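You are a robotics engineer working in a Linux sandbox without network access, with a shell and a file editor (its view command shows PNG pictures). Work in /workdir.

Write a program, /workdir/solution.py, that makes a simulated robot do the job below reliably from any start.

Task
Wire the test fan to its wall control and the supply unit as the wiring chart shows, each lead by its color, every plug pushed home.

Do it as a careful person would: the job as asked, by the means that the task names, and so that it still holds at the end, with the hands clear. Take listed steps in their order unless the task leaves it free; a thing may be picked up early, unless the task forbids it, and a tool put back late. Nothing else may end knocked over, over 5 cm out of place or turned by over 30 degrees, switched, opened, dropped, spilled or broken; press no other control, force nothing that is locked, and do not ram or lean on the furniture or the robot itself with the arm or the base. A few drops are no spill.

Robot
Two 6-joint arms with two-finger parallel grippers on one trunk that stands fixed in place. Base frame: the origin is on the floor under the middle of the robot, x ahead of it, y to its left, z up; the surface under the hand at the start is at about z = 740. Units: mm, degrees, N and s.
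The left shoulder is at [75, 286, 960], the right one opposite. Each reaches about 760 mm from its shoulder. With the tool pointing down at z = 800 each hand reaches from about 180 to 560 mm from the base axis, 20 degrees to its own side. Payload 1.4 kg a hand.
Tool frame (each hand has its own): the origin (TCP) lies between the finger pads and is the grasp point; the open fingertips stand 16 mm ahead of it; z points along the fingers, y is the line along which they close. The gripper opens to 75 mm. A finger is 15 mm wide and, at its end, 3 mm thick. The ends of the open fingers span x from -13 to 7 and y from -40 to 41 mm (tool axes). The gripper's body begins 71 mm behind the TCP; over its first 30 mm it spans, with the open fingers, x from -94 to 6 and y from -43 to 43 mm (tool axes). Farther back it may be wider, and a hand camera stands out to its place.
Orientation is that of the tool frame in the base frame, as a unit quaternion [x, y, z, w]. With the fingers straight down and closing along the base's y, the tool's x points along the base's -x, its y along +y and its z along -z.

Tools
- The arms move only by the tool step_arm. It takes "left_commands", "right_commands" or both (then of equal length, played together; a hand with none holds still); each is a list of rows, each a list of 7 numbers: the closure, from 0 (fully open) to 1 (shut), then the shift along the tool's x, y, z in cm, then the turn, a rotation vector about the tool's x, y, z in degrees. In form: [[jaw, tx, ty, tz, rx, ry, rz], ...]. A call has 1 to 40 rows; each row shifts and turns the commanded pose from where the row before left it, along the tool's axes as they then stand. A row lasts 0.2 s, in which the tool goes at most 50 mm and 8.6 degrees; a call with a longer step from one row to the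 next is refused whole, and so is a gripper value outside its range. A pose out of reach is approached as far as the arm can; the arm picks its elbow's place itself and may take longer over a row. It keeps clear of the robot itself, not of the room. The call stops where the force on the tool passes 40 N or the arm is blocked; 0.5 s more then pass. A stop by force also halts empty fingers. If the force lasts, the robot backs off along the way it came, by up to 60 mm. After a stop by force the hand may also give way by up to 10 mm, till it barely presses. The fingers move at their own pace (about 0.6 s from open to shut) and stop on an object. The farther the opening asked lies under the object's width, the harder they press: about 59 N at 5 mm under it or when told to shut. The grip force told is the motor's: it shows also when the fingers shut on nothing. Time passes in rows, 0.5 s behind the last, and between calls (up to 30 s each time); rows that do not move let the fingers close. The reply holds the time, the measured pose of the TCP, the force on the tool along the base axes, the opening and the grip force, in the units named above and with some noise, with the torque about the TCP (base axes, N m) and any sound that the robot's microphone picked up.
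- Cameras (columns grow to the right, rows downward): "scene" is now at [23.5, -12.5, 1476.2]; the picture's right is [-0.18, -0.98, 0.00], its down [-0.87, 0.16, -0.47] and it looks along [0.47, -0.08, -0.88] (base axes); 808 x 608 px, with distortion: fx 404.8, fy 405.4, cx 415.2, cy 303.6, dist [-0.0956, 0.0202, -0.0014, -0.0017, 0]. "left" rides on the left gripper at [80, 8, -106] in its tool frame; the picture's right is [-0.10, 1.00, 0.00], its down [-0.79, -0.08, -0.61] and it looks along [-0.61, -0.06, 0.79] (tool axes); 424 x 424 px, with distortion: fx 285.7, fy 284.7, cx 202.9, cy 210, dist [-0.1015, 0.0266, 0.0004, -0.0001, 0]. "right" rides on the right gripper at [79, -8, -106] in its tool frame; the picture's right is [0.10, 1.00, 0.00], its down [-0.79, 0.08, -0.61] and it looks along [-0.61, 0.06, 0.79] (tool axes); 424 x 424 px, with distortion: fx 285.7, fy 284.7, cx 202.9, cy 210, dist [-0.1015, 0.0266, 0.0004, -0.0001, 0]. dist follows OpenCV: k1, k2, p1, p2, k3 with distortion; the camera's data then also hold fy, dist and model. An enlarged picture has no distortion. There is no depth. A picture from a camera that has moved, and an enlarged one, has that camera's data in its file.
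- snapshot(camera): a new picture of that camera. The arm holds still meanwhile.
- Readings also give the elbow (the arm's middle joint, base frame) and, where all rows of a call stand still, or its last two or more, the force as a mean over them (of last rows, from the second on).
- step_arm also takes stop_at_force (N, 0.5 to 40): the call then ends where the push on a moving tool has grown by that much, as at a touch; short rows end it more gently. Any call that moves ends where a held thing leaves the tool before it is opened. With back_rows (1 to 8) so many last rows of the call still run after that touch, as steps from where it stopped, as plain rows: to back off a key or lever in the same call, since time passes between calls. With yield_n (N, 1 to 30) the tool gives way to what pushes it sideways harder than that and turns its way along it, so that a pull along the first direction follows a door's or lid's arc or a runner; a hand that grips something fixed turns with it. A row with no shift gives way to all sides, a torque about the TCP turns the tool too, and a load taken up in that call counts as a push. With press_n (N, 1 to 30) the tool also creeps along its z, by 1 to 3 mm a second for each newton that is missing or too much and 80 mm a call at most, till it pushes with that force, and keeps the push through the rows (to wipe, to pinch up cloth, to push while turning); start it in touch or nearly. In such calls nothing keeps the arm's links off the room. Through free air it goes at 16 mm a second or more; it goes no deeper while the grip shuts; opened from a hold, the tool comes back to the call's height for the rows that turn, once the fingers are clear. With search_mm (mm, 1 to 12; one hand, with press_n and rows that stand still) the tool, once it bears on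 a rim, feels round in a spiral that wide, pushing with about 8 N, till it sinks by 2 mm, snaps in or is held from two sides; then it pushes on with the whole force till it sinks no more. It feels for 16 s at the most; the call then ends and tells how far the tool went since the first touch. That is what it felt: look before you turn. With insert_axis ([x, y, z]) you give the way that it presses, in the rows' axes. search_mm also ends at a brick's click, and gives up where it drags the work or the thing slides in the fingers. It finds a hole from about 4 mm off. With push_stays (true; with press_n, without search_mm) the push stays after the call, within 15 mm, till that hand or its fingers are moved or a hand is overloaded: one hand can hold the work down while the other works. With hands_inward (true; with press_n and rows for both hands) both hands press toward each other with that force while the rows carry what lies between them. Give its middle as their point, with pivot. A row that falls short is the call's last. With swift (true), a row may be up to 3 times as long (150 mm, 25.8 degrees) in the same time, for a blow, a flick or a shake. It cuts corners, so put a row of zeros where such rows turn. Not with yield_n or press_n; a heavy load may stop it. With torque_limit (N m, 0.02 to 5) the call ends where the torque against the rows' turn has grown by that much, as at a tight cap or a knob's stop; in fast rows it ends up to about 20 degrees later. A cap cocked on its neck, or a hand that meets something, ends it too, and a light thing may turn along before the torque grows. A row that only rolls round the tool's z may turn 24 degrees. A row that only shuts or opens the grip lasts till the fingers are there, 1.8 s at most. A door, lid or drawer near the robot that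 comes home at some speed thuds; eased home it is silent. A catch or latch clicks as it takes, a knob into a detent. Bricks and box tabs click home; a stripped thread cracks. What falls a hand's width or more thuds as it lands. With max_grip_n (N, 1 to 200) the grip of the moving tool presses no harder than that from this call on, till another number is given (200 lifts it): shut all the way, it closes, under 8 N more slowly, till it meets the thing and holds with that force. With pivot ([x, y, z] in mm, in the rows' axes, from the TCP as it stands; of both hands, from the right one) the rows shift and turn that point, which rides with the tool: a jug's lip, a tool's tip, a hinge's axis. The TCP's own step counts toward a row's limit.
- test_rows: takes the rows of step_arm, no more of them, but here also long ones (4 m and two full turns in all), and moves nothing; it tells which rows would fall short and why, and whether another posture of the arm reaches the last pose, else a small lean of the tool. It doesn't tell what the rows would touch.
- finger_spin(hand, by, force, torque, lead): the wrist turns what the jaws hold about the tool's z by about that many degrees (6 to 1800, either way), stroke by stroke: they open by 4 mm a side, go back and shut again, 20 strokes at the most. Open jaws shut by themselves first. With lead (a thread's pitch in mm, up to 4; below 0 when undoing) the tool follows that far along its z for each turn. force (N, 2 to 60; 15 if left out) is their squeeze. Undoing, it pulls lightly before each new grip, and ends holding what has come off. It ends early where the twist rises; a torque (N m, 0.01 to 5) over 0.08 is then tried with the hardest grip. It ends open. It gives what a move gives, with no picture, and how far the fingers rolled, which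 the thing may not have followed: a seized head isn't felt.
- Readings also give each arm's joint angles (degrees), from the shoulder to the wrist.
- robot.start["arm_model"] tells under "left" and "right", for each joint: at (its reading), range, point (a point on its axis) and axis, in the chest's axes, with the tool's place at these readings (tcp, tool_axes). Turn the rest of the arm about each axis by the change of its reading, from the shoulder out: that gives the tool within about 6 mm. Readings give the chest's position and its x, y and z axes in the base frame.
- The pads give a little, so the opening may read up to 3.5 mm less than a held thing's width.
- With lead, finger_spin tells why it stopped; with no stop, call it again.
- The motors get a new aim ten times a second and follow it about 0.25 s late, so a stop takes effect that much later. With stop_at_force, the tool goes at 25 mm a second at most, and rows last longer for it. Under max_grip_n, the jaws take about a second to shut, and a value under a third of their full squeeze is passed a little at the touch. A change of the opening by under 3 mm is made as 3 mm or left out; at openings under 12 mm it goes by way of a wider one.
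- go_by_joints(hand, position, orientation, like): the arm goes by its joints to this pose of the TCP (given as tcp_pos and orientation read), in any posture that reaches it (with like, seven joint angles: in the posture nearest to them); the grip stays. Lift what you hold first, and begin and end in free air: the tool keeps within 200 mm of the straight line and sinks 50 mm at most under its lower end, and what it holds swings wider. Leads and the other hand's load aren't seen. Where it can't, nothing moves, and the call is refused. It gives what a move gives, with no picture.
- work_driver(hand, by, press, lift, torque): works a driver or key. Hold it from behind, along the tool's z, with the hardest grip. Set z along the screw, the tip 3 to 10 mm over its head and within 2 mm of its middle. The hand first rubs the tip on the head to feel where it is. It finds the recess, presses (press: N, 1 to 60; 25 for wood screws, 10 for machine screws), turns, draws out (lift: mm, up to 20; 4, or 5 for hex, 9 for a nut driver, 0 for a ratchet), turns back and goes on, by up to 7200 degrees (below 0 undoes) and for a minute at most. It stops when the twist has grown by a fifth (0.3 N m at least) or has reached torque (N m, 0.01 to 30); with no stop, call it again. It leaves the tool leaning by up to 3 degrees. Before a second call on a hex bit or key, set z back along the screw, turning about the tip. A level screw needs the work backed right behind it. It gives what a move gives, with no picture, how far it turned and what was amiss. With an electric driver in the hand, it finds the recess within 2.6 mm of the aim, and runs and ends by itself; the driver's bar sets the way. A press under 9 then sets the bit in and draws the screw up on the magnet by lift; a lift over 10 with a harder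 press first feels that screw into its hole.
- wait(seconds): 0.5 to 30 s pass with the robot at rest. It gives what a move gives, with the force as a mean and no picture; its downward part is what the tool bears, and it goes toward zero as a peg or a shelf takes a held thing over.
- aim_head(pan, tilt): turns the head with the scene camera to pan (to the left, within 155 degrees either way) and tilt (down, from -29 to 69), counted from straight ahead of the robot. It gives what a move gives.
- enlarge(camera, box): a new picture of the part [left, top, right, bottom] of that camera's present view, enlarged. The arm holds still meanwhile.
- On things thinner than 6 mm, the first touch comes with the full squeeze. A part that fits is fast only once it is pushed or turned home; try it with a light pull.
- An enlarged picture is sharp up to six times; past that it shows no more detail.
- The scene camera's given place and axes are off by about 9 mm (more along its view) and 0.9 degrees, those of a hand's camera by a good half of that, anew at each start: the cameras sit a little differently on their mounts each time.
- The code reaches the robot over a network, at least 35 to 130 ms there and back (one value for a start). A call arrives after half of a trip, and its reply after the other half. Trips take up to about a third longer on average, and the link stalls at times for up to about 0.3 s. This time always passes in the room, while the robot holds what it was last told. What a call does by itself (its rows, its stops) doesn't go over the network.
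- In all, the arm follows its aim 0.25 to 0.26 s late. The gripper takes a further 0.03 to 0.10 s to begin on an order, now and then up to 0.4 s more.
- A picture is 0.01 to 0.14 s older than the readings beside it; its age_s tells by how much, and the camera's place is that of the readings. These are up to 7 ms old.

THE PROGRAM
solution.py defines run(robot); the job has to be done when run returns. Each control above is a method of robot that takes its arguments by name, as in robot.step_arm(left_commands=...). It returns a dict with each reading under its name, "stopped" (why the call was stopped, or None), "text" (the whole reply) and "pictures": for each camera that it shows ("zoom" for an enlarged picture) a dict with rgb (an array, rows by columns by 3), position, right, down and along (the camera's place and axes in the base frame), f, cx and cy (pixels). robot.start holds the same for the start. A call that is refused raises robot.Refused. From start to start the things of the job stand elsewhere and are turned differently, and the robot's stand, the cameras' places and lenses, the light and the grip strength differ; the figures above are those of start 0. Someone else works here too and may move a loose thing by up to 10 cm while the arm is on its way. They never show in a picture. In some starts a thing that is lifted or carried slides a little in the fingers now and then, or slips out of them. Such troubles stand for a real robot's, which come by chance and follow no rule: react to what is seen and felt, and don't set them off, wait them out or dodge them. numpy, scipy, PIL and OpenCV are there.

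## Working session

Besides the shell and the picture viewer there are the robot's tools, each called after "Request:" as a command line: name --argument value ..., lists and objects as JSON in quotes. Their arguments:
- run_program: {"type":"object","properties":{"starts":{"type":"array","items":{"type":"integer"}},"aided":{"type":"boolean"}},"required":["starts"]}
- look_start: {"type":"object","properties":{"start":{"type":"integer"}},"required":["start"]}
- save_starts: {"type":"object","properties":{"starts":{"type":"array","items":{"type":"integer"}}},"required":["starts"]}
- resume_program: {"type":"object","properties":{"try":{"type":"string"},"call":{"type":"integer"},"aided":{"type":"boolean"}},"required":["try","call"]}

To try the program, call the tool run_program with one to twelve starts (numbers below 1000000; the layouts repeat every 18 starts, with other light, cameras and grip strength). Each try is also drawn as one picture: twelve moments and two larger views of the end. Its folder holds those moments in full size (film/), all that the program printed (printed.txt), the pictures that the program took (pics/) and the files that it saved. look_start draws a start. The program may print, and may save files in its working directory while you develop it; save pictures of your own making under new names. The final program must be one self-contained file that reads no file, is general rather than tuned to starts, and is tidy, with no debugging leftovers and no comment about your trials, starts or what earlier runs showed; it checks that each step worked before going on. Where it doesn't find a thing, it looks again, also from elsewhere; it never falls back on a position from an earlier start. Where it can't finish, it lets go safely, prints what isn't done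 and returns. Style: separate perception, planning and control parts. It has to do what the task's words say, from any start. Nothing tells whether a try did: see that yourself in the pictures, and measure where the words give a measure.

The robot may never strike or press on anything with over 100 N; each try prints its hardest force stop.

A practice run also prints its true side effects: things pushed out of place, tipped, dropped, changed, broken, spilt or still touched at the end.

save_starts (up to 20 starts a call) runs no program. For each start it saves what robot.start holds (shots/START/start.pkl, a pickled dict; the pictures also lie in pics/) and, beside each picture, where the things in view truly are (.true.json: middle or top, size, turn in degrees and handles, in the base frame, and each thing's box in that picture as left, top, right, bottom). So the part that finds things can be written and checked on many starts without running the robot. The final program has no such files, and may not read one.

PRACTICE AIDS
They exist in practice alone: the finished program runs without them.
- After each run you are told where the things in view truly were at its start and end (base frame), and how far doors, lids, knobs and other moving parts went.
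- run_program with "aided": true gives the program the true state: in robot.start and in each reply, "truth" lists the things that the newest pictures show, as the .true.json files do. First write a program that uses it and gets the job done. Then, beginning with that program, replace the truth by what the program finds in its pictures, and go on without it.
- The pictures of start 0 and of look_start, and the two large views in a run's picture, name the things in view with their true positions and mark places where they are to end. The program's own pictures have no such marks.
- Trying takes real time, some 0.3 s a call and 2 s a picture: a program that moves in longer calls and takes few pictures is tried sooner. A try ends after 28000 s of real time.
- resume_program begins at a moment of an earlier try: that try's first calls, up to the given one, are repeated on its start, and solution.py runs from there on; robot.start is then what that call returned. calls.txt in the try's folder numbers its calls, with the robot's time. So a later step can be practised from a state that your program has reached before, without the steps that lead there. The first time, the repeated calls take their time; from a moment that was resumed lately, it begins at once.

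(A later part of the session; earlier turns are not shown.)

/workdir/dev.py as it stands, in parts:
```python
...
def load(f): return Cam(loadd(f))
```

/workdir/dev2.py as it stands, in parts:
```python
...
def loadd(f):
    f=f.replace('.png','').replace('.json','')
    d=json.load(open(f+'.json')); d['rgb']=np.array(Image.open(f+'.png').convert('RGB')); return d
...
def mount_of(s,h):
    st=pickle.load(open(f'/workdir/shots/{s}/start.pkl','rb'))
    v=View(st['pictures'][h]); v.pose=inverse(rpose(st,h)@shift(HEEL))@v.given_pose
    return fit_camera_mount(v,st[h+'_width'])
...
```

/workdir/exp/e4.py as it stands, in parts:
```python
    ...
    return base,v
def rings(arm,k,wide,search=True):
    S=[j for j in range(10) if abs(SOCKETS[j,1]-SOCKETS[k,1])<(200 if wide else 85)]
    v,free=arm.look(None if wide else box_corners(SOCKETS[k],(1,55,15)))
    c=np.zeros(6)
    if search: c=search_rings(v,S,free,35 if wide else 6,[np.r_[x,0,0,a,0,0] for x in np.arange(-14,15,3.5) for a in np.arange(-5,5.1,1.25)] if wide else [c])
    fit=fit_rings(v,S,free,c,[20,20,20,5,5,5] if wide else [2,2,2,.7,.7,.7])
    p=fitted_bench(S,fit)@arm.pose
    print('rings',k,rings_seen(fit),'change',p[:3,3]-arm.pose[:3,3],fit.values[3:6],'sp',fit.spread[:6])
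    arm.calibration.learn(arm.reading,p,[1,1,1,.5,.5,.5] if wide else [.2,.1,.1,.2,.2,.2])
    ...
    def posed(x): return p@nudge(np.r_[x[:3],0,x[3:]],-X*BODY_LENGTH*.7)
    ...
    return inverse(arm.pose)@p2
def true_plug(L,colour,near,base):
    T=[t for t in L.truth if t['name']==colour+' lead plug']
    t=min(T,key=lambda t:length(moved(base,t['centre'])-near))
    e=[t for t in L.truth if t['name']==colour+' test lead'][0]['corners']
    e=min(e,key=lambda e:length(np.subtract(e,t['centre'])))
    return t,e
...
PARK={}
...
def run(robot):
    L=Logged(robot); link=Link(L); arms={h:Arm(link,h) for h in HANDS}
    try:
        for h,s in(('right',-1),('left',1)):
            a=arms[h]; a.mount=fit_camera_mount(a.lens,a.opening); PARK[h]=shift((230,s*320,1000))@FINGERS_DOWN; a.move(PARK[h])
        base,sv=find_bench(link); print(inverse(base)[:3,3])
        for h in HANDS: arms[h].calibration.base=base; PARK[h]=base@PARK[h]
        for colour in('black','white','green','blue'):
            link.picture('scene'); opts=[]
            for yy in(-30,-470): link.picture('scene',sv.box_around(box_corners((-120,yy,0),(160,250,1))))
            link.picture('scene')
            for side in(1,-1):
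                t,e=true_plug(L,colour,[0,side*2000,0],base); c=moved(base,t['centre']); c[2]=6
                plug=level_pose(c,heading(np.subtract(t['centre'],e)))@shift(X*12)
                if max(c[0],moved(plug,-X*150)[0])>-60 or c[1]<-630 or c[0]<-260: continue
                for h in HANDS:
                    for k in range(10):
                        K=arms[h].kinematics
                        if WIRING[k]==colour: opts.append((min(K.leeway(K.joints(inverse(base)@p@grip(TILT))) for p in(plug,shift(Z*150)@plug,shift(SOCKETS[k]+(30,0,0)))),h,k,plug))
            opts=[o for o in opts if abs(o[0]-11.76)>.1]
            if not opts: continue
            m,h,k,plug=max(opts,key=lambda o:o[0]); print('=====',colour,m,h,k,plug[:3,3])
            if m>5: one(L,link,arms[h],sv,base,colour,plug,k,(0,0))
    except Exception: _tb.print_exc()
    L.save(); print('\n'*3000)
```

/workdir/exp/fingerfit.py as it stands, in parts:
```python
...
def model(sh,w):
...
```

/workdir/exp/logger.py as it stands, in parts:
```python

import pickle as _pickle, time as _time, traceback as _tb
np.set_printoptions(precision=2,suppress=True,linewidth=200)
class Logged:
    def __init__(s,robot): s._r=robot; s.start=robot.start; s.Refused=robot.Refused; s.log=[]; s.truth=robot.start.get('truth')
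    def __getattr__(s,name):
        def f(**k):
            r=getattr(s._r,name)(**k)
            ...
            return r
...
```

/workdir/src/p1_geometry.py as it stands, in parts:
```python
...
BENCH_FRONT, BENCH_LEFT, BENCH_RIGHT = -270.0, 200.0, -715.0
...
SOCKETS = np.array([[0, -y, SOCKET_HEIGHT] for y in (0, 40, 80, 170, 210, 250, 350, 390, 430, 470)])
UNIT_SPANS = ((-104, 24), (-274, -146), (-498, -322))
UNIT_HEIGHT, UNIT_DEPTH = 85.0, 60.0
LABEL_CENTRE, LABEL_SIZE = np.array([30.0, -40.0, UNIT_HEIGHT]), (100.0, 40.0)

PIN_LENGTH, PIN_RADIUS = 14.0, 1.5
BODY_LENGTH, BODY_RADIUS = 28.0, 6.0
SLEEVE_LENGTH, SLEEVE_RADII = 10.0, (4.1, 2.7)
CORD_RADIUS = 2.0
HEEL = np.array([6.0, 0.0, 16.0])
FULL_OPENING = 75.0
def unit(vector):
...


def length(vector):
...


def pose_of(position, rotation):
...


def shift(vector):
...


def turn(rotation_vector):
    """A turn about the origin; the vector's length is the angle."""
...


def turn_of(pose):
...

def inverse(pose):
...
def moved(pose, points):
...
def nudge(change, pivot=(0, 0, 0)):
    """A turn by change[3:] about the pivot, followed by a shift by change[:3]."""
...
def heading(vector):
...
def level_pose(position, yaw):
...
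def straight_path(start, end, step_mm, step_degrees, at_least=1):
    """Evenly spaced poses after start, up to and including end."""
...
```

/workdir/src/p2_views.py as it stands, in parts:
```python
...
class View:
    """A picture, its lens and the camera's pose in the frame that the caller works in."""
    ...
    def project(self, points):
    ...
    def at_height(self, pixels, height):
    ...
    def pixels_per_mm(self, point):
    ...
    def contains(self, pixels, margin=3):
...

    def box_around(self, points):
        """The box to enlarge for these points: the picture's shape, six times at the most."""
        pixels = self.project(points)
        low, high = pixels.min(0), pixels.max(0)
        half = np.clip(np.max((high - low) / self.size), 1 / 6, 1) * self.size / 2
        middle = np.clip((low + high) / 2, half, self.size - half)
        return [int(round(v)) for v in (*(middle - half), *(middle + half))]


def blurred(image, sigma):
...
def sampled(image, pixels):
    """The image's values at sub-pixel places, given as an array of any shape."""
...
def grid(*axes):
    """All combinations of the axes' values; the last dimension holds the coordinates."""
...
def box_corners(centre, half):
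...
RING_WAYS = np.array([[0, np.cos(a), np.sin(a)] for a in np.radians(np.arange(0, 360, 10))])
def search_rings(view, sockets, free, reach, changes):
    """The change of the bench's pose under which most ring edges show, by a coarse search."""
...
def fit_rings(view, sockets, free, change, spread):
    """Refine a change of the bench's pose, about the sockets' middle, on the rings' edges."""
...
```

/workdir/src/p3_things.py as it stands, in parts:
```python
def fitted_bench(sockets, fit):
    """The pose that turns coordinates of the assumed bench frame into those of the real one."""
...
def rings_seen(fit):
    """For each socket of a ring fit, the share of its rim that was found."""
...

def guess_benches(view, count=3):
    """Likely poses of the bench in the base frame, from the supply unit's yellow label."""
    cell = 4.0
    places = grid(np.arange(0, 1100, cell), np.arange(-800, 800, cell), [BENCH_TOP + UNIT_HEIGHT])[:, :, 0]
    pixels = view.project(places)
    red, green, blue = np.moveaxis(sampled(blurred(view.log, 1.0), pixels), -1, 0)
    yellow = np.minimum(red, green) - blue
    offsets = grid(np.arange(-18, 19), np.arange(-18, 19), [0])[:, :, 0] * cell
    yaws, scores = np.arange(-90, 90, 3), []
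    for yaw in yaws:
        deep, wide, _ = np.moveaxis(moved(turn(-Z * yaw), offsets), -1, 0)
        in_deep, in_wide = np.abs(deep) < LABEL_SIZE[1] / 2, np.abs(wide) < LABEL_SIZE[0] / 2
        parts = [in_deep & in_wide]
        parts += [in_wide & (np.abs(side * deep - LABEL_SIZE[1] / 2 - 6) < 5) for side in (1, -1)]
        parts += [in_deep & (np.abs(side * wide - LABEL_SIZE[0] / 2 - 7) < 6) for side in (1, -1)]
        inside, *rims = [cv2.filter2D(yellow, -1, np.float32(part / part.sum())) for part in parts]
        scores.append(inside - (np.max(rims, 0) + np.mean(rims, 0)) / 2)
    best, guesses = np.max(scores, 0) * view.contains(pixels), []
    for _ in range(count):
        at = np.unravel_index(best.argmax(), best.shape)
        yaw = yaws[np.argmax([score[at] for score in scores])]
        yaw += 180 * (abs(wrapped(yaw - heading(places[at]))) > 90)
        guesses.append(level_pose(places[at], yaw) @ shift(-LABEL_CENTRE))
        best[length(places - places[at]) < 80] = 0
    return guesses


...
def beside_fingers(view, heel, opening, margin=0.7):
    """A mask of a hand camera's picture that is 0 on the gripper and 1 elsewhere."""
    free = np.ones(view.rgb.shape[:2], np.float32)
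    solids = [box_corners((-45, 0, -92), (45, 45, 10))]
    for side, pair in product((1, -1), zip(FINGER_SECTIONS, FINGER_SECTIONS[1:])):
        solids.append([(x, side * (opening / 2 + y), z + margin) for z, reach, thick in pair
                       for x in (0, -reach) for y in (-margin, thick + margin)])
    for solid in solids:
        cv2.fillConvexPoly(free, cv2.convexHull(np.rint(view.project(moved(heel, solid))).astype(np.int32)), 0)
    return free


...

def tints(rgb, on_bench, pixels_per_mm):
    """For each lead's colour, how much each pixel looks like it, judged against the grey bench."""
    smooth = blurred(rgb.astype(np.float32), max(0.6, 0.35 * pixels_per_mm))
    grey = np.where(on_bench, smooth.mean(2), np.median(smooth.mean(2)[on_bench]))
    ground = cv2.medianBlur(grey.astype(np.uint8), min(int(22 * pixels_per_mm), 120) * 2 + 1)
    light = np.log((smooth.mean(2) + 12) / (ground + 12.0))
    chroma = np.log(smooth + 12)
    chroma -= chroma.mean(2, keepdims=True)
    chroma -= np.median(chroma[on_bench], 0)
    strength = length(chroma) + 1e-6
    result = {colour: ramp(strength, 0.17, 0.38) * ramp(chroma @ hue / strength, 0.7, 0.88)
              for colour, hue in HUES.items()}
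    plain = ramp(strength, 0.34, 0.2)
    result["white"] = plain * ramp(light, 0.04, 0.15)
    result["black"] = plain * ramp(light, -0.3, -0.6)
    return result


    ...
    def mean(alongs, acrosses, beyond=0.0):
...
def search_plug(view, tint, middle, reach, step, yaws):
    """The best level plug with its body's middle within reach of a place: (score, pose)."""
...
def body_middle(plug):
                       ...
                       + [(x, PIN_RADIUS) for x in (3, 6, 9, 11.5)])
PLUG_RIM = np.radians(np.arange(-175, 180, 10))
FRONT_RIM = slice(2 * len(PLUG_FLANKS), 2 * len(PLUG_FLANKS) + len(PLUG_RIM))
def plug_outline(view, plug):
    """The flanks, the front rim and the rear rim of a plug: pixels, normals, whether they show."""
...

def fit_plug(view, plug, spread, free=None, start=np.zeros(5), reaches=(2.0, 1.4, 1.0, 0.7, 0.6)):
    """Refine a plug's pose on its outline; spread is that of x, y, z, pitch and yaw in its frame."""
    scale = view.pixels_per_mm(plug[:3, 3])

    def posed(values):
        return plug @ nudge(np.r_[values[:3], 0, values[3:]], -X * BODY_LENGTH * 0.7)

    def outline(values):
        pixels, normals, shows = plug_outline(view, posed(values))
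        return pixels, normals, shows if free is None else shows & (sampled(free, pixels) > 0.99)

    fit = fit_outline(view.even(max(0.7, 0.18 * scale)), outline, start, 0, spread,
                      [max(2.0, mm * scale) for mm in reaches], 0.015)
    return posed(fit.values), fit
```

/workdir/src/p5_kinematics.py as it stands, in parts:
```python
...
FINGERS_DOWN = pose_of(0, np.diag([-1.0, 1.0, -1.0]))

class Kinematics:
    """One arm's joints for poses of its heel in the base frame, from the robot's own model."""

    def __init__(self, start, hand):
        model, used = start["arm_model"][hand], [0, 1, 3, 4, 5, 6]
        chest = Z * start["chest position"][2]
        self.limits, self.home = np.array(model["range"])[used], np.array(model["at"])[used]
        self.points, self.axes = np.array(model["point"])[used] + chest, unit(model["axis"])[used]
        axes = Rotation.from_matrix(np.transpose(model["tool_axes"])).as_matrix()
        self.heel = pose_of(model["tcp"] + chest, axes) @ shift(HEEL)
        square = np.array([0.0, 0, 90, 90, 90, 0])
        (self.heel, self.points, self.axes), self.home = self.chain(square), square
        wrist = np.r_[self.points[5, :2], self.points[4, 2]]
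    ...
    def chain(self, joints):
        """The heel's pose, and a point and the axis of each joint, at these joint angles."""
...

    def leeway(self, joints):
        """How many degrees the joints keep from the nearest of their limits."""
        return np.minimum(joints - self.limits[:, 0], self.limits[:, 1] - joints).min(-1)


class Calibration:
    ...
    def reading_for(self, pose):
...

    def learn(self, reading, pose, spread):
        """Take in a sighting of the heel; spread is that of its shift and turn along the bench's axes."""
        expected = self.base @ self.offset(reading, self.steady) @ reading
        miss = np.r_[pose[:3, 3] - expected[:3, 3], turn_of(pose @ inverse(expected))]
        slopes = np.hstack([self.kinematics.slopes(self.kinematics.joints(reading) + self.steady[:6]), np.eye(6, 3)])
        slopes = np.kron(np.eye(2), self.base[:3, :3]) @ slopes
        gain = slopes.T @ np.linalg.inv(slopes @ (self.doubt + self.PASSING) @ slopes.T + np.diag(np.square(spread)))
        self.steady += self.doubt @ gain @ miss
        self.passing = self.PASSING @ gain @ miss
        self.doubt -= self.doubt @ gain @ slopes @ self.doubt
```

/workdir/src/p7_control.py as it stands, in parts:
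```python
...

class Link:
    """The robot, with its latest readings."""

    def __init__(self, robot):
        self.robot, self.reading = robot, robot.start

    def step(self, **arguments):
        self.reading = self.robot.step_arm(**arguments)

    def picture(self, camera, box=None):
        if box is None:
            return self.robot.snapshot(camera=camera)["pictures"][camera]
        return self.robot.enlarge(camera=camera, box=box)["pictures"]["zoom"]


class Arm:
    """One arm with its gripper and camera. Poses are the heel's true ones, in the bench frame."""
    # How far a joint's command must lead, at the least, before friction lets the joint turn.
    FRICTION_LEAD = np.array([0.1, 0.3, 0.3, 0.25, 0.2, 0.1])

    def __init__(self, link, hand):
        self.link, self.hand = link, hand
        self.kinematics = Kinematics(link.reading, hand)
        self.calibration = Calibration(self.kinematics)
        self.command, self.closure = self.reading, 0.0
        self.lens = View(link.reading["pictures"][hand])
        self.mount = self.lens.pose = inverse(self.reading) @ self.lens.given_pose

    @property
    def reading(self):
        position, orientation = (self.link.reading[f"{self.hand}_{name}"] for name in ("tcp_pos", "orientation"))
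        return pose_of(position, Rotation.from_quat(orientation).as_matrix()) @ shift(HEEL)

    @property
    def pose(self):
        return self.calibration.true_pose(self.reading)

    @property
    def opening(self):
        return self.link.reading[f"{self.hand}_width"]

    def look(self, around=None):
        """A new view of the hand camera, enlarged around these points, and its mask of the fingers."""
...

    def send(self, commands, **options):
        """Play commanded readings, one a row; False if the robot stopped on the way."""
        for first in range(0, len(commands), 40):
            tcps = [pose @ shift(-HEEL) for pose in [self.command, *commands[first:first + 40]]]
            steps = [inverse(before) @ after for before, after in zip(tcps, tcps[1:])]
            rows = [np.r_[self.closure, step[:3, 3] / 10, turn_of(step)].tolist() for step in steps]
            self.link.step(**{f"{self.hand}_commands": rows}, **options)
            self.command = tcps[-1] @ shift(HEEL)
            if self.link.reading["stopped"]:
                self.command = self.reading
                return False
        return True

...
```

View /workdir/pics/m.png

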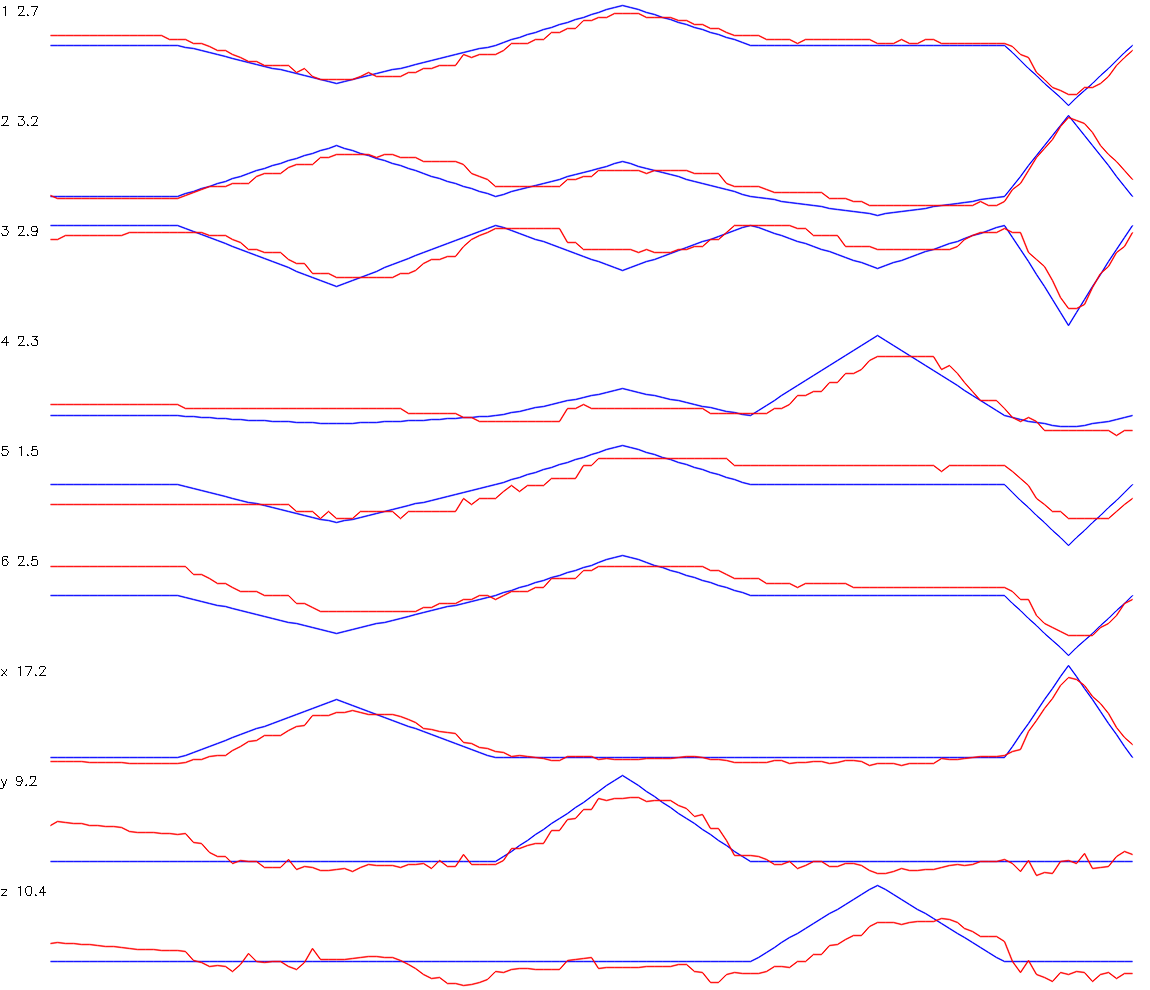

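```bash
cd /workdir
python3 - <<'E'
s=open('src/p3_things.py').read()
a=s.index('def guess_benches')
s=s[:a]+'''def sockets_near(socket, count):
    return sorted(np.argsort(length(SOCKETS - SOCKETS[socket]), kind="stable")[:count])


def find_sockets(view, free, reach):
    """From a whole picture of a hand camera, the correction of its pose; None if unsure."""
    sockets = np.flatnonzero(view.contains(view.project(SOCKETS), -25))
    if len(sockets) < 2:
        return None
    changes = grid(np.linspace(-0.5, 0.5, 7) * reach, [0], [0], np.linspace(-0.15, 0.15, 7) * reach, [0],
                   np.linspace(-0.1, 0.1, 3) * reach).reshape(-1, 6)
    spread = np.repeat((0.5, 0.15), 3) * reach
    fit = fit_rings(view, sockets, free, search_rings(view, sockets, free, reach, changes), spread)
    return fitted_bench(sockets, fit) if np.sum(rings_seen(fit) > 0.4) >= 2 and fit.support > 0.5 else None


def track_sockets(view, free, sockets):
    """The small correction of a hand camera's pose that these sockets' rings ask for; None if unsure."""
    fit = fit_rings(view, sockets, free, np.zeros(6), [1.0, 2, 2, 0.5, 0.3, 0.3])
    return fitted_bench(sockets, fit) if rings_seen(fit).sum() > 0.7 and fit.support > 0.5 else None


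'''+s[a:]
s=s.replace('''    free = np.ones(view.rgb.shape[:2], np.float32)
    solids = [box''','''    solids = [box''').replace('''    for solid in solids:
        cv2.fillConvexPoly(free, cv2.convexHull(np.rint(view.project(moved(heel, solid))).astype(np.int32)), 0)
    return free
''','''    return view.beside(moved(heel, solid) for solid in solids)
''')
s+='''def plug_solid(plug, margin=0.5):
    """Points whose hull covers a plug's body and sleeve."""
    rings = ((0, BODY_RADIUS), (-BODY_LENGTH, BODY_RADIUS), (-BODY_LENGTH - SLEEVE_LENGTH, SLEEVE_RADII[1]))
    return moved(plug, np.concatenate([X * x + RING_WAYS * (radius + margin) for x, radius in rings]))


def sight_plug(view, free, colour, expected, reach, swing):
    """A lying plug near its expected pose, as a hand camera sees it; None if it isn't there."""
    middle = body_middle(expected)
    tint = tints(view.rgb, (free * bare_bench(view)) > 0.5, view.pixels_per_mm(middle))[colour] * free
    yaws = heading(expected[:3, 0]) + np.arange(-swing, swing + 1, 6)
    score, plug = search_plug(view, tint, middle, reach, 2.0, yaws)
    plug, fit = fit_plug(view, plug, [4, 3, 0.6, 0.5, 5], free)
    return level_pose(plug[:3, 3], heading(plug[:3, 0])) if score > 0.4 and fit.support > 0.45 else None


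def fit_plug_in_hand(view, free, nominal, sideways):
    """The plug between the fingers, up to so far sideways of its nominal pose; None if unsure.

    The camera looks almost along the plug, so the plug's distance is judged mostly from its
    height over the fingertips, which both had on the bench.
    """
    pixels, normals, shows = plug_outline(view, nominal)
    slopes = np.array([plug_outline(view, changed_plug(nominal, change))[0] - pixels for change in np.eye(5)])
    shows[:FRONT_RIM.start] &= sideways > 1
    tries = grid(np.arange(-12, 12.1, 0.6), np.arange(-sideways, sideways + 0.1, 0.4), [0],
                 np.arange(-9, 9.1, 0.6), [0]).reshape(-1, 5)
    places = (pixels[shows] + np.tensordot(tries, slopes[:, shows], 1)).astype(np.float32)
    image = blurred(view.log, 1.2)
    image += 1.5 * (image - image.mean(2, keepdims=True))
    across, along = (length(sampled(image, places + way) - sampled(image, places - way))
                     for way in (2.5 * normals[shows], 2.5 * normals[shows, ::-1] * (1, -1)))
    scores = np.sum(((across - along) / (across + along + 0.1) - 0.15) * sampled(free, places), 1)
    start = tries[np.argmax(scores - 0.5 * (tries[:, 0] / 5) ** 2 - 0.5 * (tries[:, 3] / 3) ** 2)]
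    plug, fit = fit_plug(view, nominal, [6, sideways, 0.5, 6, 1 + sideways], free, start, (0.8, 0.6, 0.4, 0.4))
    eye, middle = moved(inverse(nominal), [view.pose[:3, 3], moved(plug, PLUG_PIVOT)])
    slide = 0.8 * (eye - middle) * (-0.3 - middle[2]) / (eye[2] - middle[2])
    return shift(nominal[:3, :3] @ slide) @ plug if fit.support > 0.4 else None


'''
s=s.replace('''def fit_plug(view, plug, spread''','''def changed_plug(plug, change):
    """A plug's pose after a change of its x, y, z, pitch and yaw."""
    return plug @ nudge(np.r_[change[:3], 0, change[3:]], PLUG_PIVOT)


def fit_plug(view, plug, spread''').replace('''    def posed(values):
        return plug @ nudge(np.r_[values[:3], 0, values[3:]], -X * BODY_LENGTH * 0.7)

''','').replace('posed(values)','changed_plug(plug, values)').replace('posed(fit.values)','changed_plug(plug, fit.values)')
s=s.replace("PLUG_RIM = ","PLUG_PIVOT = -X * BODY_LENGTH * 0.75\nPLUG_RIM = ")
s=s.replace('''def tints(rgb''','''def bare_bench(view):
    """A mask that is 1 where the view shows the bench top, clear of the units."""
    columns, rows = (np.arange(2, size, 4) for size in view.size)
    x, y, _ = view.at_height(grid(columns, rows), 0).T
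    inside = (x > BENCH_FRONT + 4) & (x < UNIT_DEPTH + 40) & (y > BENCH_RIGHT + 4) & (y < BENCH_LEFT - 4)
    inside = cv2.resize(np.float32(inside).reshape(len(columns), -1).T, tuple(view.size))
    return inside * view.beside(box_corners(centre, half + 1.5) for centre, half in FIXTURES)


def tints(rgb''')
open('src/p3_things.py','w').write(s)
s=open('src/p2_views.py').read()
s=s.replace('''    def box_around(''','''    def beside(self, solids):
        """A mask that is 0 on the convex solids, each given by its corners, and 1 elsewhere."""
        free = np.ones(self.rgb.shape[:2], np.float32)
        for solid in solids:
            cv2.fillConvexPoly(free, cv2.convexHull(np.rint(self.project(solid)).astype(np.int32)), 0)
        return free

    def box_around(''')
open('src/p2_views.py','w').write(s)
s=open('src/p1_geometry.py').read()
s=s.replace('''UNIT_SPANS = ((-104, 24), (-274, -146), (-498, -322))
UNIT_HEIGHT, UNIT_DEPTH = 85.0, 60.0
''','''UNIT_HEIGHT, UNIT_DEPTH = 85.0, 60.0
# Centres and half sizes of the supply unit, the wall control, its knobs, the fan, its blades and its hub.
FIXTURES = np.array([[(30, -40, 42.5), (30, 64, 42.5)], [(30, -210, 42.5), (30, 64, 42.5)],
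                     [(35, -210, 91), (14, 44, 6)], [(30, -410, 42.5), (30, 88, 42.5)],
                     [(30, -410, 97), (20, 95, 12)], [(30, -410, 106), (30, 30, 21)]])
''')
open('src/p1_geometry.py','w').write(s)
s=open('src/p5_kinematics.py').read()
s=s.replace('''

class Kinematics:
    """One arm's joints for poses of its heel in the base frame, from the robot's own model."""
''','''

def grasp(height, tilt=0.0, roll=0.0, yaw=0.0):
    """The heel's pose in the frame of a lying plug or cord whose axis is so high over the bench."""
    return shift(-Z * height) @ turn(Z * yaw) @ turn(X * roll) @ turn(-Y * tilt) @ FINGERS_DOWN


# The hand leans back from the pin far enough to keep its fingers and body off the units.
PLUG_TILT, PLUG_HOLD = 40.0, shift(-X * 23.0)
PLUG_GRASP = PLUG_HOLD @ grasp(BODY_RADIUS, PLUG_TILT)


class Kinematics:
    """One arm's joints for poses of its heel in the base frame, from the robot's own model."""
    STIFFNESS = np.radians([80e3, 80e3, 80e3, 10e3, 10e3, 10e3])  # N mm a degree
''').replace('''    def leeway(''','''    def pushing(self, heel, force, point):
        """The command under which the soft joints hold this pose while its point pushes with the force."""
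        joints = self.joints(heel)
        slopes = self.slopes(joints)
        torques = np.degrees(force @ slopes[:3]) + np.cross(heel[:3, :3] @ point, force) @ slopes[3:]
        lead = torques / self.STIFFNESS
        return self.chain(joints + lead / max(1, np.abs(lead).max() / self.GREATEST_LEAD))[0]

    def leeway(''').replace('''  # N mm a degree
''','''  # N mm a degree
    GREATEST_LEAD = 32.0  # a joint much farther behind its command counts as blocked
''')
s=s.replace('def learn(self, reading, pose, spread):','def learn(self, reading, pose, spread, lasting=True):')
a=s.index('        gain = slopes.T')
s=s[:a]+'''        doubt = self.doubt * lasting
        gain = slopes.T @ np.linalg.inv(slopes @ (doubt + self.PASSING) @ slopes.T + np.diag(np.square(spread)))
        self.steady += doubt @ gain @ miss
        self.passing = self.PASSING @ gain @ miss
        self.doubt -= doubt @ gain @ slopes @ doubt


'''
open('src/p5_kinematics.py','w').write(s)
s=open('src/p7_control.py').read()
s=s.replace('''    # How far a joint's command must lead, at the least, before friction lets the joint turn.
    FRICTION_LEAD = np.array([0.1, 0.3, 0.3, 0.25, 0.2, 0.1])
''','').replace('class Link:','''class Trouble(Exception):
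    """A step didn't work out."""


class Link:''')
a=s.index('    def send(')
s=s[:a]+'''    def rows(self, commands):
        tcps = [pose @ shift(-HEEL) for pose in [self.command, *commands]]
        steps = [inverse(before) @ after for before, after in zip(tcps, tcps[1:])]
        return {f"{self.hand}_commands": [np.r_[self.closure, step[:3, 3] / 10, turn_of(step)].tolist()
                                          for step in steps]}

    def send(self, commands):
        """Play commands, one a row; they are poses as the motors would read them."""
        for first in range(0, len(commands), 40):
            part = commands[first:first + 40]
            self.link.step(**self.rows(part))
            reply = self.link.reading
            if reply["stopped"] or "out of reach" in reply["text"]:
                self.command = self.reading
                raise Trouble(f"the {self.hand} arm didn't get there: {reply['stopped'] or 'out of reach'}")
            self.command = part[-1]

    def move(self, *poses, speed=30.0):
        """Go through the poses in straight lines, at so many millimetres a row."""
        commands = [self.command]
        for pose in poses:
            commands += straight_path(commands[-1], self.calibration.reading_for(pose), speed, 7.0)
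        self.send(commands[1:])

    def move_by(self, way, speed=4.0):
        """Shift the command, so that the lead it has against the joints' friction is kept."""
        goal = shift(way @ self.calibration.base[:3, :3]) @ self.command
        self.send(straight_path(self.command, goal, speed, 7.0))

    def settle(self, pose, tolerance):
        """Go to a pose nearby and make up for what the joints' friction holds back."""
        self.move(pose, speed=10)
        for _ in range(3):
            miss = pose[:3, 3] - self.pose[:3, 3]
            if length(miss) > tolerance:
                self.move_by(0.8 * miss)

    def push(self, pose, force, point):
        """Hold a pose while this point of the heel frame pushes with a force."""
        goal = self.kinematics.pushing(self.calibration.reading_for(pose), force @ self.calibration.base[:3, :3], point)
        self.send(straight_path(self.command, goal, 20, 5, at_least=2))

    def open_to(self, opening):
        self.closure = 1 - opening / FULL_OPENING
        self.send([self.command] * 2)


'''
s=s.replace('''    @property
    def opening(self):''','''    @property
    def lag(self):
        """How far the command lies beyond the reading, along the bench's axes."""
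        return self.calibration.base[:3, :3] @ (self.command - self.reading)[:3, 3]

    @property
    def opening(self):''')
open('src/p7_control.py','w').write(s)
E
cat > src/p8_skills.py <<'E'
PLUG_WIDTHS = (8.5, 12.3)  # the opening that the gripper reads on a plug alone
SEEN_WELL, SEEN_ROUGHLY = (0.2, 0.1, 0.1, 0.3, 0.3, 0.3), (0.5, 0.5, 0.5, 0.3, 1.0, 0.3)
FELT_HEIGHT = (1e3, 1e3, 0.5, 1e3, 1e3, 1e3)


def take_bearings(arm, reach):
    """Learn from the sockets in view where the hand truly is, up to reach from where it is thought."""
    correction = find_sockets(*arm.look(), reach)
    if correction is None:
        raise Trouble(f"the {arm.hand} hand's camera doesn't find the sockets")
    arm.calibration.learn(arm.reading, correction @ arm.pose, SEEN_ROUGHLY)


def touch_down(arm):
    """Lower the hand from just over the bench till its fingertips rest on it."""
    arm.move_by(-Z * (arm.pose[2, 3] + arm.lag[2] + 5))
    for _ in range(5):
        height = arm.pose[2, 3]
        arm.move_by(-Z * 2.5)
        if arm.lag[2] < -6 and height - arm.pose[2, 3] < 1.0:
            return
    raise Trouble("the fingertips don't meet the bench")


def plug_in_hand(arm, sideways=0.4):
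    """The pose, in the heel frame, of the plug between the fingers."""
    nominal = arm.pose @ inverse(PLUG_GRASP)
    view, _ = arm.look(box_corners(body_middle(nominal), (24, 15, 15)))
    plug = fit_plug_in_hand(view, beside_fingers(view, arm.pose, arm.opening, 0.2), nominal, sideways)
    if plug is None:
        raise Trouble("no plug shows between the fingers")
    return inverse(arm.pose) @ plug


def take_plug(arm, colour, plug):
    """From over a lying plug, take it in the grasp for plugging in."""
    for height, reach, swing in ((55, 30, 24), (18, 12, 6)):
        arm.move(shift(Z * height) @ plug @ PLUG_GRASP, speed=20)
        plug = sight_plug(*arm.look(box_corners(body_middle(plug), (50, 50, 20))), colour, plug, reach, swing)
        if plug is None:
            raise Trouble(f"the {colour} plug isn't where it was seen")
    goal = plug @ PLUG_GRASP
    for _ in range(3):
        arm.settle(shift(Z * 6) @ goal, 1.5)
        touch_down(arm)
        seen = arm.pose @ plug_in_hand(arm, sideways=5.2) @ PLUG_GRASP
        miss = (seen[:3, 3] - arm.pose[:3, 3]) * (1, 1, 0)
        if abs(miss @ plug[:3, 0]) < 2.5:
            break
        goal = pose_of(arm.pose[:3, 3] + miss, goal[:3, :3])
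        arm.move_by(Z * 14, speed=7)
    arm.open_to(0)
    if not PLUG_WIDTHS[0] < arm.opening < PLUG_WIDTHS[1]:
        raise Trouble(f"the fingers didn't close on the {colour} plug alone")


class Insertion:
    """Putting the plug in an arm's hand into a socket, watched by that hand's camera."""
    AIMS = ((0, 0), (0, 2.2), (0, -2.2), (2.2, 0), (-2.2, 0), (0, 4), (0, -4))
    FEELING_FORCE, SURELY_IN = 4.5, 6.0

    def __init__(self, arm, socket, taken):
        self.arm, self.socket, self.taken = arm, socket, taken
        self.plug = plug_in_hand(arm)

    @property
    def pin(self):
        return moved(self.plug, X * PIN_LENGTH)

    @property
    def tip(self):
        """The pin's tip, counted from the socket's mouth."""
        return moved(self.arm.pose, self.pin) - SOCKETS[self.socket]

    @property
    def sight(self):
        """The way from the camera to the pin's tip, for a millimetre into the socket."""
        way = moved(inverse(self.plug), self.arm.mount[:3, 3]) - X * PIN_LENGTH
        return way / way[0]

    @property
    def spot(self):
        """The place on the unit's face that the pin's tip covers in the camera's view."""
        return self.tip - self.sight * self.tip[0]

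    def pose_with_tip(self, tip, lean=(0, 0, 0)):
        return shift(SOCKETS[self.socket] + tip) @ turn(lean) @ shift(-X * PIN_LENGTH) @ inverse(self.plug)

    def watch(self):
        """Correct the hand's pose by the rings around the socket."""
        arm, sockets = self.arm, sockets_near(self.socket, 3)
        if arm.opening < PLUG_WIDTHS[0]:
            raise Trouble("the plug slipped out of the fingers")
        view, free = arm.look(np.concatenate([box_corners(centre, (1, 15, 15)) for centre in SOCKETS[sockets]]))
        free *= view.beside(map(plug_solid, [arm.pose @ self.plug, *map(shift, SOCKETS[list(self.taken)])]))
        correction = track_sockets(view, free, sockets)
        if correction is not None:
            arm.calibration.learn(arm.reading, correction @ arm.pose, SEEN_WELL, lasting=False)

    def approach(self):
        """Bring the pin to the socket along the camera's line of sight, where its distance doesn't matter."""
        self.arm.move(self.pose_with_tip(-22 * self.sight), self.pose_with_tip(-13 * self.sight), speed=8)
        self.plug = plug_in_hand(self.arm)
        for _ in range(16):
            self.watch()
            if self.tip[0] > 3 or (self.arm.lag[0] > 5 and self.tip[0] > -8):
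                return
            advance = 3.0 if self.tip[0] < -7 else 2.0 if length(self.spot) < 2 else 0.7
            self.arm.move_by(advance * self.sight - 0.7 * self.spot)
        raise Trouble("the pin doesn't reach the socket")

    def feel_for_hole(self):
        """Steer the pin over the ring under a light push, till it sinks or is held from the sides."""
        touched, aims, sideways = self.tip[0], [np.r_[0, aim] for aim in self.AIMS], 0.6
        for _ in range(24):
            before, way = self.spot, aims[0] - self.spot
            if self.tip[0] > 3 and length(way) < 2.5:
                way = np.zeros(3)
            self.arm.push(self.pose_with_tip(self.tip + way), X * self.FEELING_FORCE + sideways * unit(way), self.pin)
            self.watch()
            if self.tip[0] > min(self.SURELY_IN, touched + 4.5) or sideways > 3.5:
                return True
            if (aims[0] - self.spot) @ unit(way) < 0.5 and way.any():
                aims, sideways = aims[1:], max(0.6, sideways - 0.6)
            elif (self.spot - before) @ unit(way) < 0.5:
                sideways += 0.6
            if not aims:
                break
        return False

    def press_home(self):
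        """Push straight, harder and harder and at last with a wiggle, till the plug snaps in."""
        wiggles = [(0, 3, 0), (0, -3, 0), (0, 0, 3), (0, 0, -3), (0, 6, 0), (0, -6, 0)]
        for force, lean in [(force, (0, 0, 0)) for force in (11, 16, 19, 22, 25)] + [(28, lean) for lean in wiggles]:
            self.arm.push(self.pose_with_tip(self.tip, lean), X * force, self.pin)
            if "snap" in str(self.arm.link.reading.get("heard")):
                return True
            self.watch()
        return False

    def ease_off(self):
        for share in (0.7, 1.0):
            path = straight_path(self.arm.command, self.arm.reading, 20, 5, at_least=2)
            self.arm.send(path[:int(np.ceil(share * len(path)))])


E
python3 - <<'E'
s=open('/workdir/exp/e4.py').read()
a=s.index('def rings'); b=s.index('def true_plug'); c=s.index('STIFF='); d=s.index('PARK={}')
one='''TILT=40
TAKEN=[]
def one(L,link,arm,sv,base,colour,plug,k,off):
    h=arm.hand; G=PLUG_GRASP; lookpose=shift(SOCKETS[k]+(-45,0,45))@G
    arm.closure=1-26/75
    def truth():
        T=[t for t in L.truth if t['name']==colour+' lead plug']
        t=min(T,key=lambda t:length(t['centre']-arm.reading[:3,3])) if T else None
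        return t and (np.int32(t['centre']).tolist(),t['tilt'])
    class I(Insertion):
        def watch(s):
            Insertion.watch(s); print(' ',len(L.log),'d %.1f'%s.tip[0],s.spot[1:].round(1),'lag %.0f'%arm.lag[0],truth())
    try:
        if not arm.calibration.steady.any():
            arm.move(shift((-20,0,60))@lookpose,shift((-20,0,25))@lookpose); take_bearings(arm,35)
        arm.move(shift(Z*150)@plug@G)
        take_plug(arm,colour,plug); print('took',len(L.log),arm.pose[2,3])
        arm.move(shift(Z*70)@arm.pose,shift((-40,0,20))@lookpose,lookpose,speed=20); take_bearings(arm,14)
        i=I(arm,k,TAKEN); print('held',(G@i.plug)[:3,3],turn_of(G@i.plug))
        i.approach(); print('held',(G@i.plug)[:3,3],turn_of(G@i.plug))
        f=i.feel_for_hole(); print('felt',f)
        if f: f=i.press_home()
        print('RESULT',colour,k,f); i.ease_off()
        if f: TAKEN.append(k)
    except Trouble as e: print('RESULT',colour,k,len(L.log),e)
    arm.open_to(26); arm.move(shift((-30,0,50))@arm.pose,speed=15); arm.look(); print(truth())
    arm.move(shift((-20,0,60))@arm.pose,PARK[h])
'''
t=s[:a]+s[b:c]+one+s[d:]
t=t.replace("PARK[h]=shift((230,s*320,1000))@FINGERS_DOWN","PARK[h]=a.kinematics.chain(np.array([0,-45,105,80,90,0.]))[0]")
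t=t.replace("('black','white','green','blue')","('black','blue','red','white','green')").replace("print('\\n'*3000)","print(' \\n'*3000)")
open('/workdir/exp/e7.py','w').write(t)
E
cat src/p*.py exp/logger.py exp/e7.py > solution.py
cat > /tmp/t1.py <<'E'
exec(open('dev2.py').read())
st=pickle.load(open('shots/0/start.pkl','rb')); K=Kinematics(st,'right')
p,P,A=K.chain(np.array([0,-45,105,80,90,0.])); print(p[:3,3],P, moved(p,[80,0,-130]))
M=mount_of(0,'right'); G=shift([-21.5,0,-6])@turn(-Y*38)@FINGERS_DOWN
for n,o,sw in(('026',26.6,5.2),('028',10.5,.4),('044',10.5,.4)):
    v=View(loadd('runs/007_start0/pics/'+n+'_zoom')); v.pose=G@M; t=time.time()
    p=fit_plug_in_hand(v,beside_fingers(v,G,o,.2),np.eye(4),sw); print(p[:3,3],turn_of(p),time.time()-t)
plug=level_pose([-157,110,6],90); v=View(loadd('runs/007_start0/pics/019_zoom')); H=shift([0,-15,12])@plug@G; v.pose=H@M; t=time.time()
print(sight_plug(v,beside_fingers(v,H,26.6),'red',plug,30,24),time.time()-t)
v=View(loadd('runs/007_start0/pics/007_right')); H=shift(SOCKETS[4]+(-65,0,70))@G; v.pose=H@M; t=time.time(); print(find_sockets(v,beside_fingers(v,H,75),35),time.time()-t)
E
python3 /tmp/t1.py
```

```text
[ 201.94 -299.98 1092.65] [[  60.   -300.    919.1 ]
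 [  80.01 -300.    960.  ]
 [-106.68 -299.94 1146.72]
 [  75.48 -300.03 1321.17]
 [ 153.3  -300.   1289.84]
 [ 145.71 -299.96 1237.42]] [  57.08 -299.98 1140.8 ]
[-7.19  2.43 -0.77] [0.   0.89 0.19] 0.27588510513305664
[-7.44  0.25 -0.66] [0.   0.82 0.04] 0.0322573184967041
[-7.55  0.25 -0.63] [ 0.    0.79 -0.54] 0.031584739685058594
[[  -0.09   -1.      0.   -161.87]
 [   1.     -0.09    0.    110.33]
 [   0.      0.      1.      6.34]
 [   0.      0.      0.      1.  ]] 0.06597733497619629
[[  1.    -0.04   0.02 -21.16]
 [  0.04   1.    -0.01  14.89]
 [ -0.02   0.01   1.     2.23]
 [  0.     0.     0.     1.  ]] 1.3330318927764893
```

Request:
run_program --starts '[5,14,7,8,10]' --aided true

```text
start 5: the program ran to its end; ended at 102 s after 112 calls; force stops 0; side effects: none; picture: runs/012_start5/film.png
truly, at the start (base frame, mm): green test lead middle [413.0, 7.0, 742.0]; green lead plug middle [399.0, 334.0, 746.0], turned -179.0 degrees; green lead plug middle [438.0, -321.0, 746.0], turned -177.0 degrees; white test lead middle [367.0, 9.0, 742.0]; white lead plug middle [364.0, 300.0, 746.0], turned -160.0 degrees; white lead plug middle [371.0, -282.0, 746.0], turned -177.0 degrees; red test lead middle [422.0, 73.0, 746.0]; red lead plug middle [464.0, 311.0, 746.0], turned -7.0 degrees; red lead plug middle [393.0, -166.0, 746.0], turned 178.0 degrees; black test lead middle [473.0, -99.0, 743.0]; black lead plug middle [398.0, 87.0, 746.0], turned 78.0 degrees; black lead plug middle [530.0, -292.0, 746.0], turned 11.0 degrees; blue test lead middle [510.0, 118.0, 743.0]; blue lead plug middle [496.0, 319.0, 746.0], turned -169.0 degrees; blue lead plug middle [523.0, -82.0, 746.0], turned -2.0 degrees
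truly, at the end (base frame, mm): green test lead middle [420.0, 1.0, 750.0]; green lead plug middle [529.0, 235.0, 785.0], turned 73.0 degrees; green lead plug middle [437.0, -319.0, 746.0], turned 0.0 degrees; white test lead middle [367.0, 9.0, 742.0]; white lead plug middle [364.0, 300.0, 746.0], turned -162.0 degrees; white lead plug middle [371.0, -282.0, 746.0], turned -176.0 degrees; red test lead middle [427.0, 73.0, 745.0]; red lead plug middle [469.0, 310.0, 746.0], turned 169.0 degrees; red lead plug middle [397.0, -166.0, 746.0], turned 136.0 degrees; black test lead middle [473.0, -99.0, 743.0]; black lead plug middle [405.0, 90.0, 746.0], turned -173.0 degrees; black lead plug middle [530.0, -292.0, 746.0], turned 13.0 degrees; blue test lead middle [510.0, 118.0, 743.0]; blue lead plug middle [496.0, 319.0, 746.0], turned -169.0 degrees; blue lead plug middle [523.0, -82.0, 746.0], turned -2.0 degrees

start 14: the program ran to its end; ended at 108 s after 120 calls; force stops 0; side effects: none; picture: runs/012_start14/film.png
truly, at the start (base frame, mm): green test lead middle [332.0, 56.0, 742.0]; green lead plug middle [326.0, 387.0, 746.0], turned -173.0 degrees; green lead plug middle [341.0, -274.0, 746.0], turned 177.0 degrees; white test lead middle [359.0, 39.0, 744.0]; white lead plug middle [424.0, 322.0, 746.0], turned 175.0 degrees; white lead plug middle [300.0, -242.0, 746.0], turned -1.0 degrees; red test lead middle [300.0, 79.0, 743.0]; red lead plug middle [295.0, 319.0, 746.0], turned -80.0 degrees; red lead plug middle [291.0, -162.0, 746.0], turned -164.0 degrees; black test lead middle [398.0, 3.0, 743.0]; black lead plug middle [350.0, 197.0, 746.0], turned 6.0 degrees; black lead plug middle [430.0, -195.0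, 746.0], turned 3.0 degrees; blue test lead middle [395.0, 15.0, 744.0]; blue lead plug middle [427.0, 212.0, 746.0], turned 177.0 degrees; blue lead plug middle [352.0, -182.0, 746.0], turned -8.0 degrees; wiring chart middle [638.0, 44.0, 873.0], turned -94.0 degrees
truly, at the end (base frame, mm): green test lead middle [330.0, 54.0, 750.0]; green lead plug middle [428.0, 285.0, 785.0], turned 88.0 degrees; green lead plug middle [340.0, -268.0, 746.0], turned 0.0 degrees; white test lead middle [361.0, 39.0, 744.0]; white lead plug middle [424.0, 322.0, 746.0], turned 175.0 degrees; white lead plug middle [300.0, -242.0, 746.0], turned -1.0 degrees; red test lead middle [298.0, 79.0, 743.0]; red lead plug middle [295.0, 319.0, 746.0], turned -3.0 degrees; red lead plug middle [291.0, -162.0, 746.0], turned -178.0 degrees; black test lead middle [398.0, 3.0, 743.0]; black lead plug middle [350.0, 197.0, 746.0], turned 6.0 degrees; black lead plug middle [430.0, -195.0, 746.0], turned 2.0 degrees; blue test lead middle [395.0, 15.0, 744.0]; blue lead plug middle [427.0, 212.0, 746.0], turned 177.0 degrees; blue lead plug middle [352.0, -182.0, 746.0], turned -8.0 degrees

start 7: the program ran to its end; ended at 185 s after 208 calls; force stops 0; side effects: none; picture: runs/012_start7/film.png
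truly, at the start (base frame, mm): green test lead middle [335.0, -98.0, 742.0]; green lead plug middle [272.0, 224.0, 746.0], turned -167.0 degrees; green lead plug middle [406.0, -420.0, 746.0], turned -164.0 degrees; white test lead middle [359.0, -73.0, 743.0]; white lead plug middle [386.0, 214.0, 746.0], turned 173.0 degrees; white lead plug middle [311.0, -357.0, 746.0], turned -10.0 degrees; red test lead middle [333.0, 3.0, 744.0]; red lead plug middle [306.0, 239.0, 746.0], turned 15.0 degrees; red lead plug middle [353.0, -234.0, 746.0], turned -180.0 degrees; black test lead middle [402.0, -124.0, 746.0]; black lead plug middle [443.0, 70.0, 746.0], turned 175.0 degrees; black lead plug middle [308.0, -299.0, 746.0], turned -34.0 degrees; blue test lead middle [433.0, -99.0, 745.0]; blue lead plug middle [413.0, 101.0, 746.0], turned 4.0 degrees; blue lead plug middle [458.0, -299.0, 746.0], turned -172.0 degrees
truly, at the end (base frame, mm): green test lead middle [386.0, -216.0, 751.0]; green lead plug middle [480.0, -285.0, 785.0], turned -83.0 degrees; green lead plug middle [408.0, -422.0, 746.0], turned -168.0 degrees; white test lead middle [358.0, -73.0, 743.0]; white lead plug middle [387.0, 216.0, 746.0], turned 174.0 degrees; white lead plug middle [311.0, -359.0, 746.0], turned -12.0 degrees; red test lead middle [335.0, 4.0, 744.0]; red lead plug middle [305.0, 241.0, 746.0], turned -162.0 degrees; red lead plug middle [351.0, -236.0, 746.0], turned 24.0 degrees; black test lead middle [376.0, -117.0, 757.0]; black lead plug middle [483.0, 15.0, 785.0], turned 90.0 degrees; black lead plug middle [309.0, -301.0, 746.0], turned -29.0 degrees; blue test lead middle [374.0, -145.0, 758.0]; blue lead plug middle [483.0, -65.0, 785.0], turned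 -92.0 degrees; blue lead plug middle [441.0, -294.0, 746.0], turned 41.0 degrees

start 8: the program ran to its end; ended at 187 s after 210 calls; force stops 0; side effects: none; picture: runs/012_start8/film.png
truly, at the start (base frame, mm): green test lead middle [273.0, 60.0, 742.0]; green lead plug middle [269.0, 391.0, 746.0], turned -178.0 degrees; green lead plug middle [276.0, -271.0, 746.0], turned -176.0 degrees; white test lead middle [401.0, -35.0, 743.0]; white lead plug middle [389.0, 253.0, 746.0], turned 180.0 degrees; white lead plug middle [416.0, -322.0, 746.0], turned 8.0 degrees; red test lead middle [329.0, 80.0, 743.0]; red lead plug middle [309.0, 320.0, 746.0], turned -2.0 degrees; red lead plug middle [350.0, -160.0, 746.0], turned -161.0 degrees; black test lead middle [371.0, -74.0, 743.0]; black lead plug middle [363.0, 127.0, 746.0], turned -4.0 degrees; black lead plug middle [379.0, -275.0, 746.0], turned -4.0 degrees; blue test lead middle [435.0, -52.0, 744.0]; blue lead plug middle [477.0, 141.0, 746.0], turned 158.0 degrees; blue lead plug middle [436.0, -251.0, 746.0], turned 2.0 degrees
truly, at the end (base frame, mm): green test lead middle [248.0, 301.0, 728.0]; green lead plug middle [265.0, 516.0, 746.0], turned 142.0 degrees; green lead plug middle [480.0, 235.0, 786.0], turned -101.0 degrees; white test lead middle [402.0, -35.0, 743.0]; white lead plug middle [389.0, 253.0, 746.0], turned -177.0 degrees; white lead plug middle [417.0, -322.0, 746.0], turned 7.0 degrees; red test lead middle [329.0, 80.0, 743.0]; red lead plug middle [309.0, 320.0, 746.0], turned -94.0 degrees; red lead plug middle [350.0, -160.0, 746.0], turned -26.0 degrees; black test lead middle [378.0, -58.0, 754.0]; black lead plug middle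 [483.0, 65.0, 785.0], turned -86.0 degrees; black lead plug middle [378.0, -250.0, 746.0], turned 10.0 degrees; blue test lead middle [435.0, -52.0, 744.0]; blue lead plug middle [477.0, 141.0, 746.0], turned 158.0 degrees; blue lead plug middle [436.0, -251.0, 746.0], turned 3.0 degrees

start 10: the program ran to its end; ended at 132 s after 168 calls; force stops 0; side effects: none; picture: runs/012_start10/film.png
truly, at the start (base frame, mm): green test lead middle [355.0, 46.0, 742.0]; green lead plug middle [382.0, 376.0, 746.0], turned 177.0 degrees; green lead plug middle [328.0, -284.0, 746.0], turned -177.0 degrees; white test lead middle [404.0, -109.0, 743.0]; white lead plug middle [351.0, 175.0, 746.0], turned -180.0 degrees; white lead plug middle [452.0, -394.0, 746.0], turned 3.0 degrees; red test lead middle [432.0, 9.0, 743.0]; red lead plug middle [439.0, 248.0, 746.0], turned -12.0 degrees; red lead plug middle [385.0, -223.0, 746.0], turned 159.0 degrees; black test lead middle [497.0, -72.0, 743.0]; black lead plug middle [515.0, 128.0, 746.0], turned -10.0 degrees; black lead plug middle [480.0, -272.0, 746.0], turned -10.0 degrees; blue test lead middle [490.0, 96.0, 743.0]; blue lead plug middle [521.0, 295.0, 746.0], turned 179.0 degrees; blue lead plug middle [457.0, -102.0, 746.0], turned -16.0 degrees
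truly, at the end (base frame, mm): green test lead middle [396.0, -197.0, 750.0]; green lead plug middle [438.0, 42.0, 752.0], turned 25.0 degrees; green lead plug middle [299.0, -462.0, 746.0], turned -175.0 degrees; white test lead middle [402.0, -242.0, 752.0]; white lead plug middle [533.0, -155.0, 785.0], turned 86.0 degrees; white lead plug middle [474.0, -469.0, 746.0], turned 11.0 degrees; red test lead middle [393.0, -108.0, 748.0]; red lead plug middle [533.0, 25.0, 785.0], turned -111.0 degrees; red lead plug middle [405.0, -323.0, 746.0], turned 31.0 degrees; black test lead middle [497.0, -72.0, 743.0]; black lead plug middle [515.0, 128.0, 746.0], turned -11.0 degrees; black lead plug middle [480.0, -272.0, 746.0], turned -12.0 degrees; blue test lead middle [490.0, 96.0, 743.0]; blue lead plug middle [521.0, 295.0, 746.0], turned -178.0 degrees; blue lead plug middle [457.0, -102.0, 746.0], turned -18.0 degrees
```

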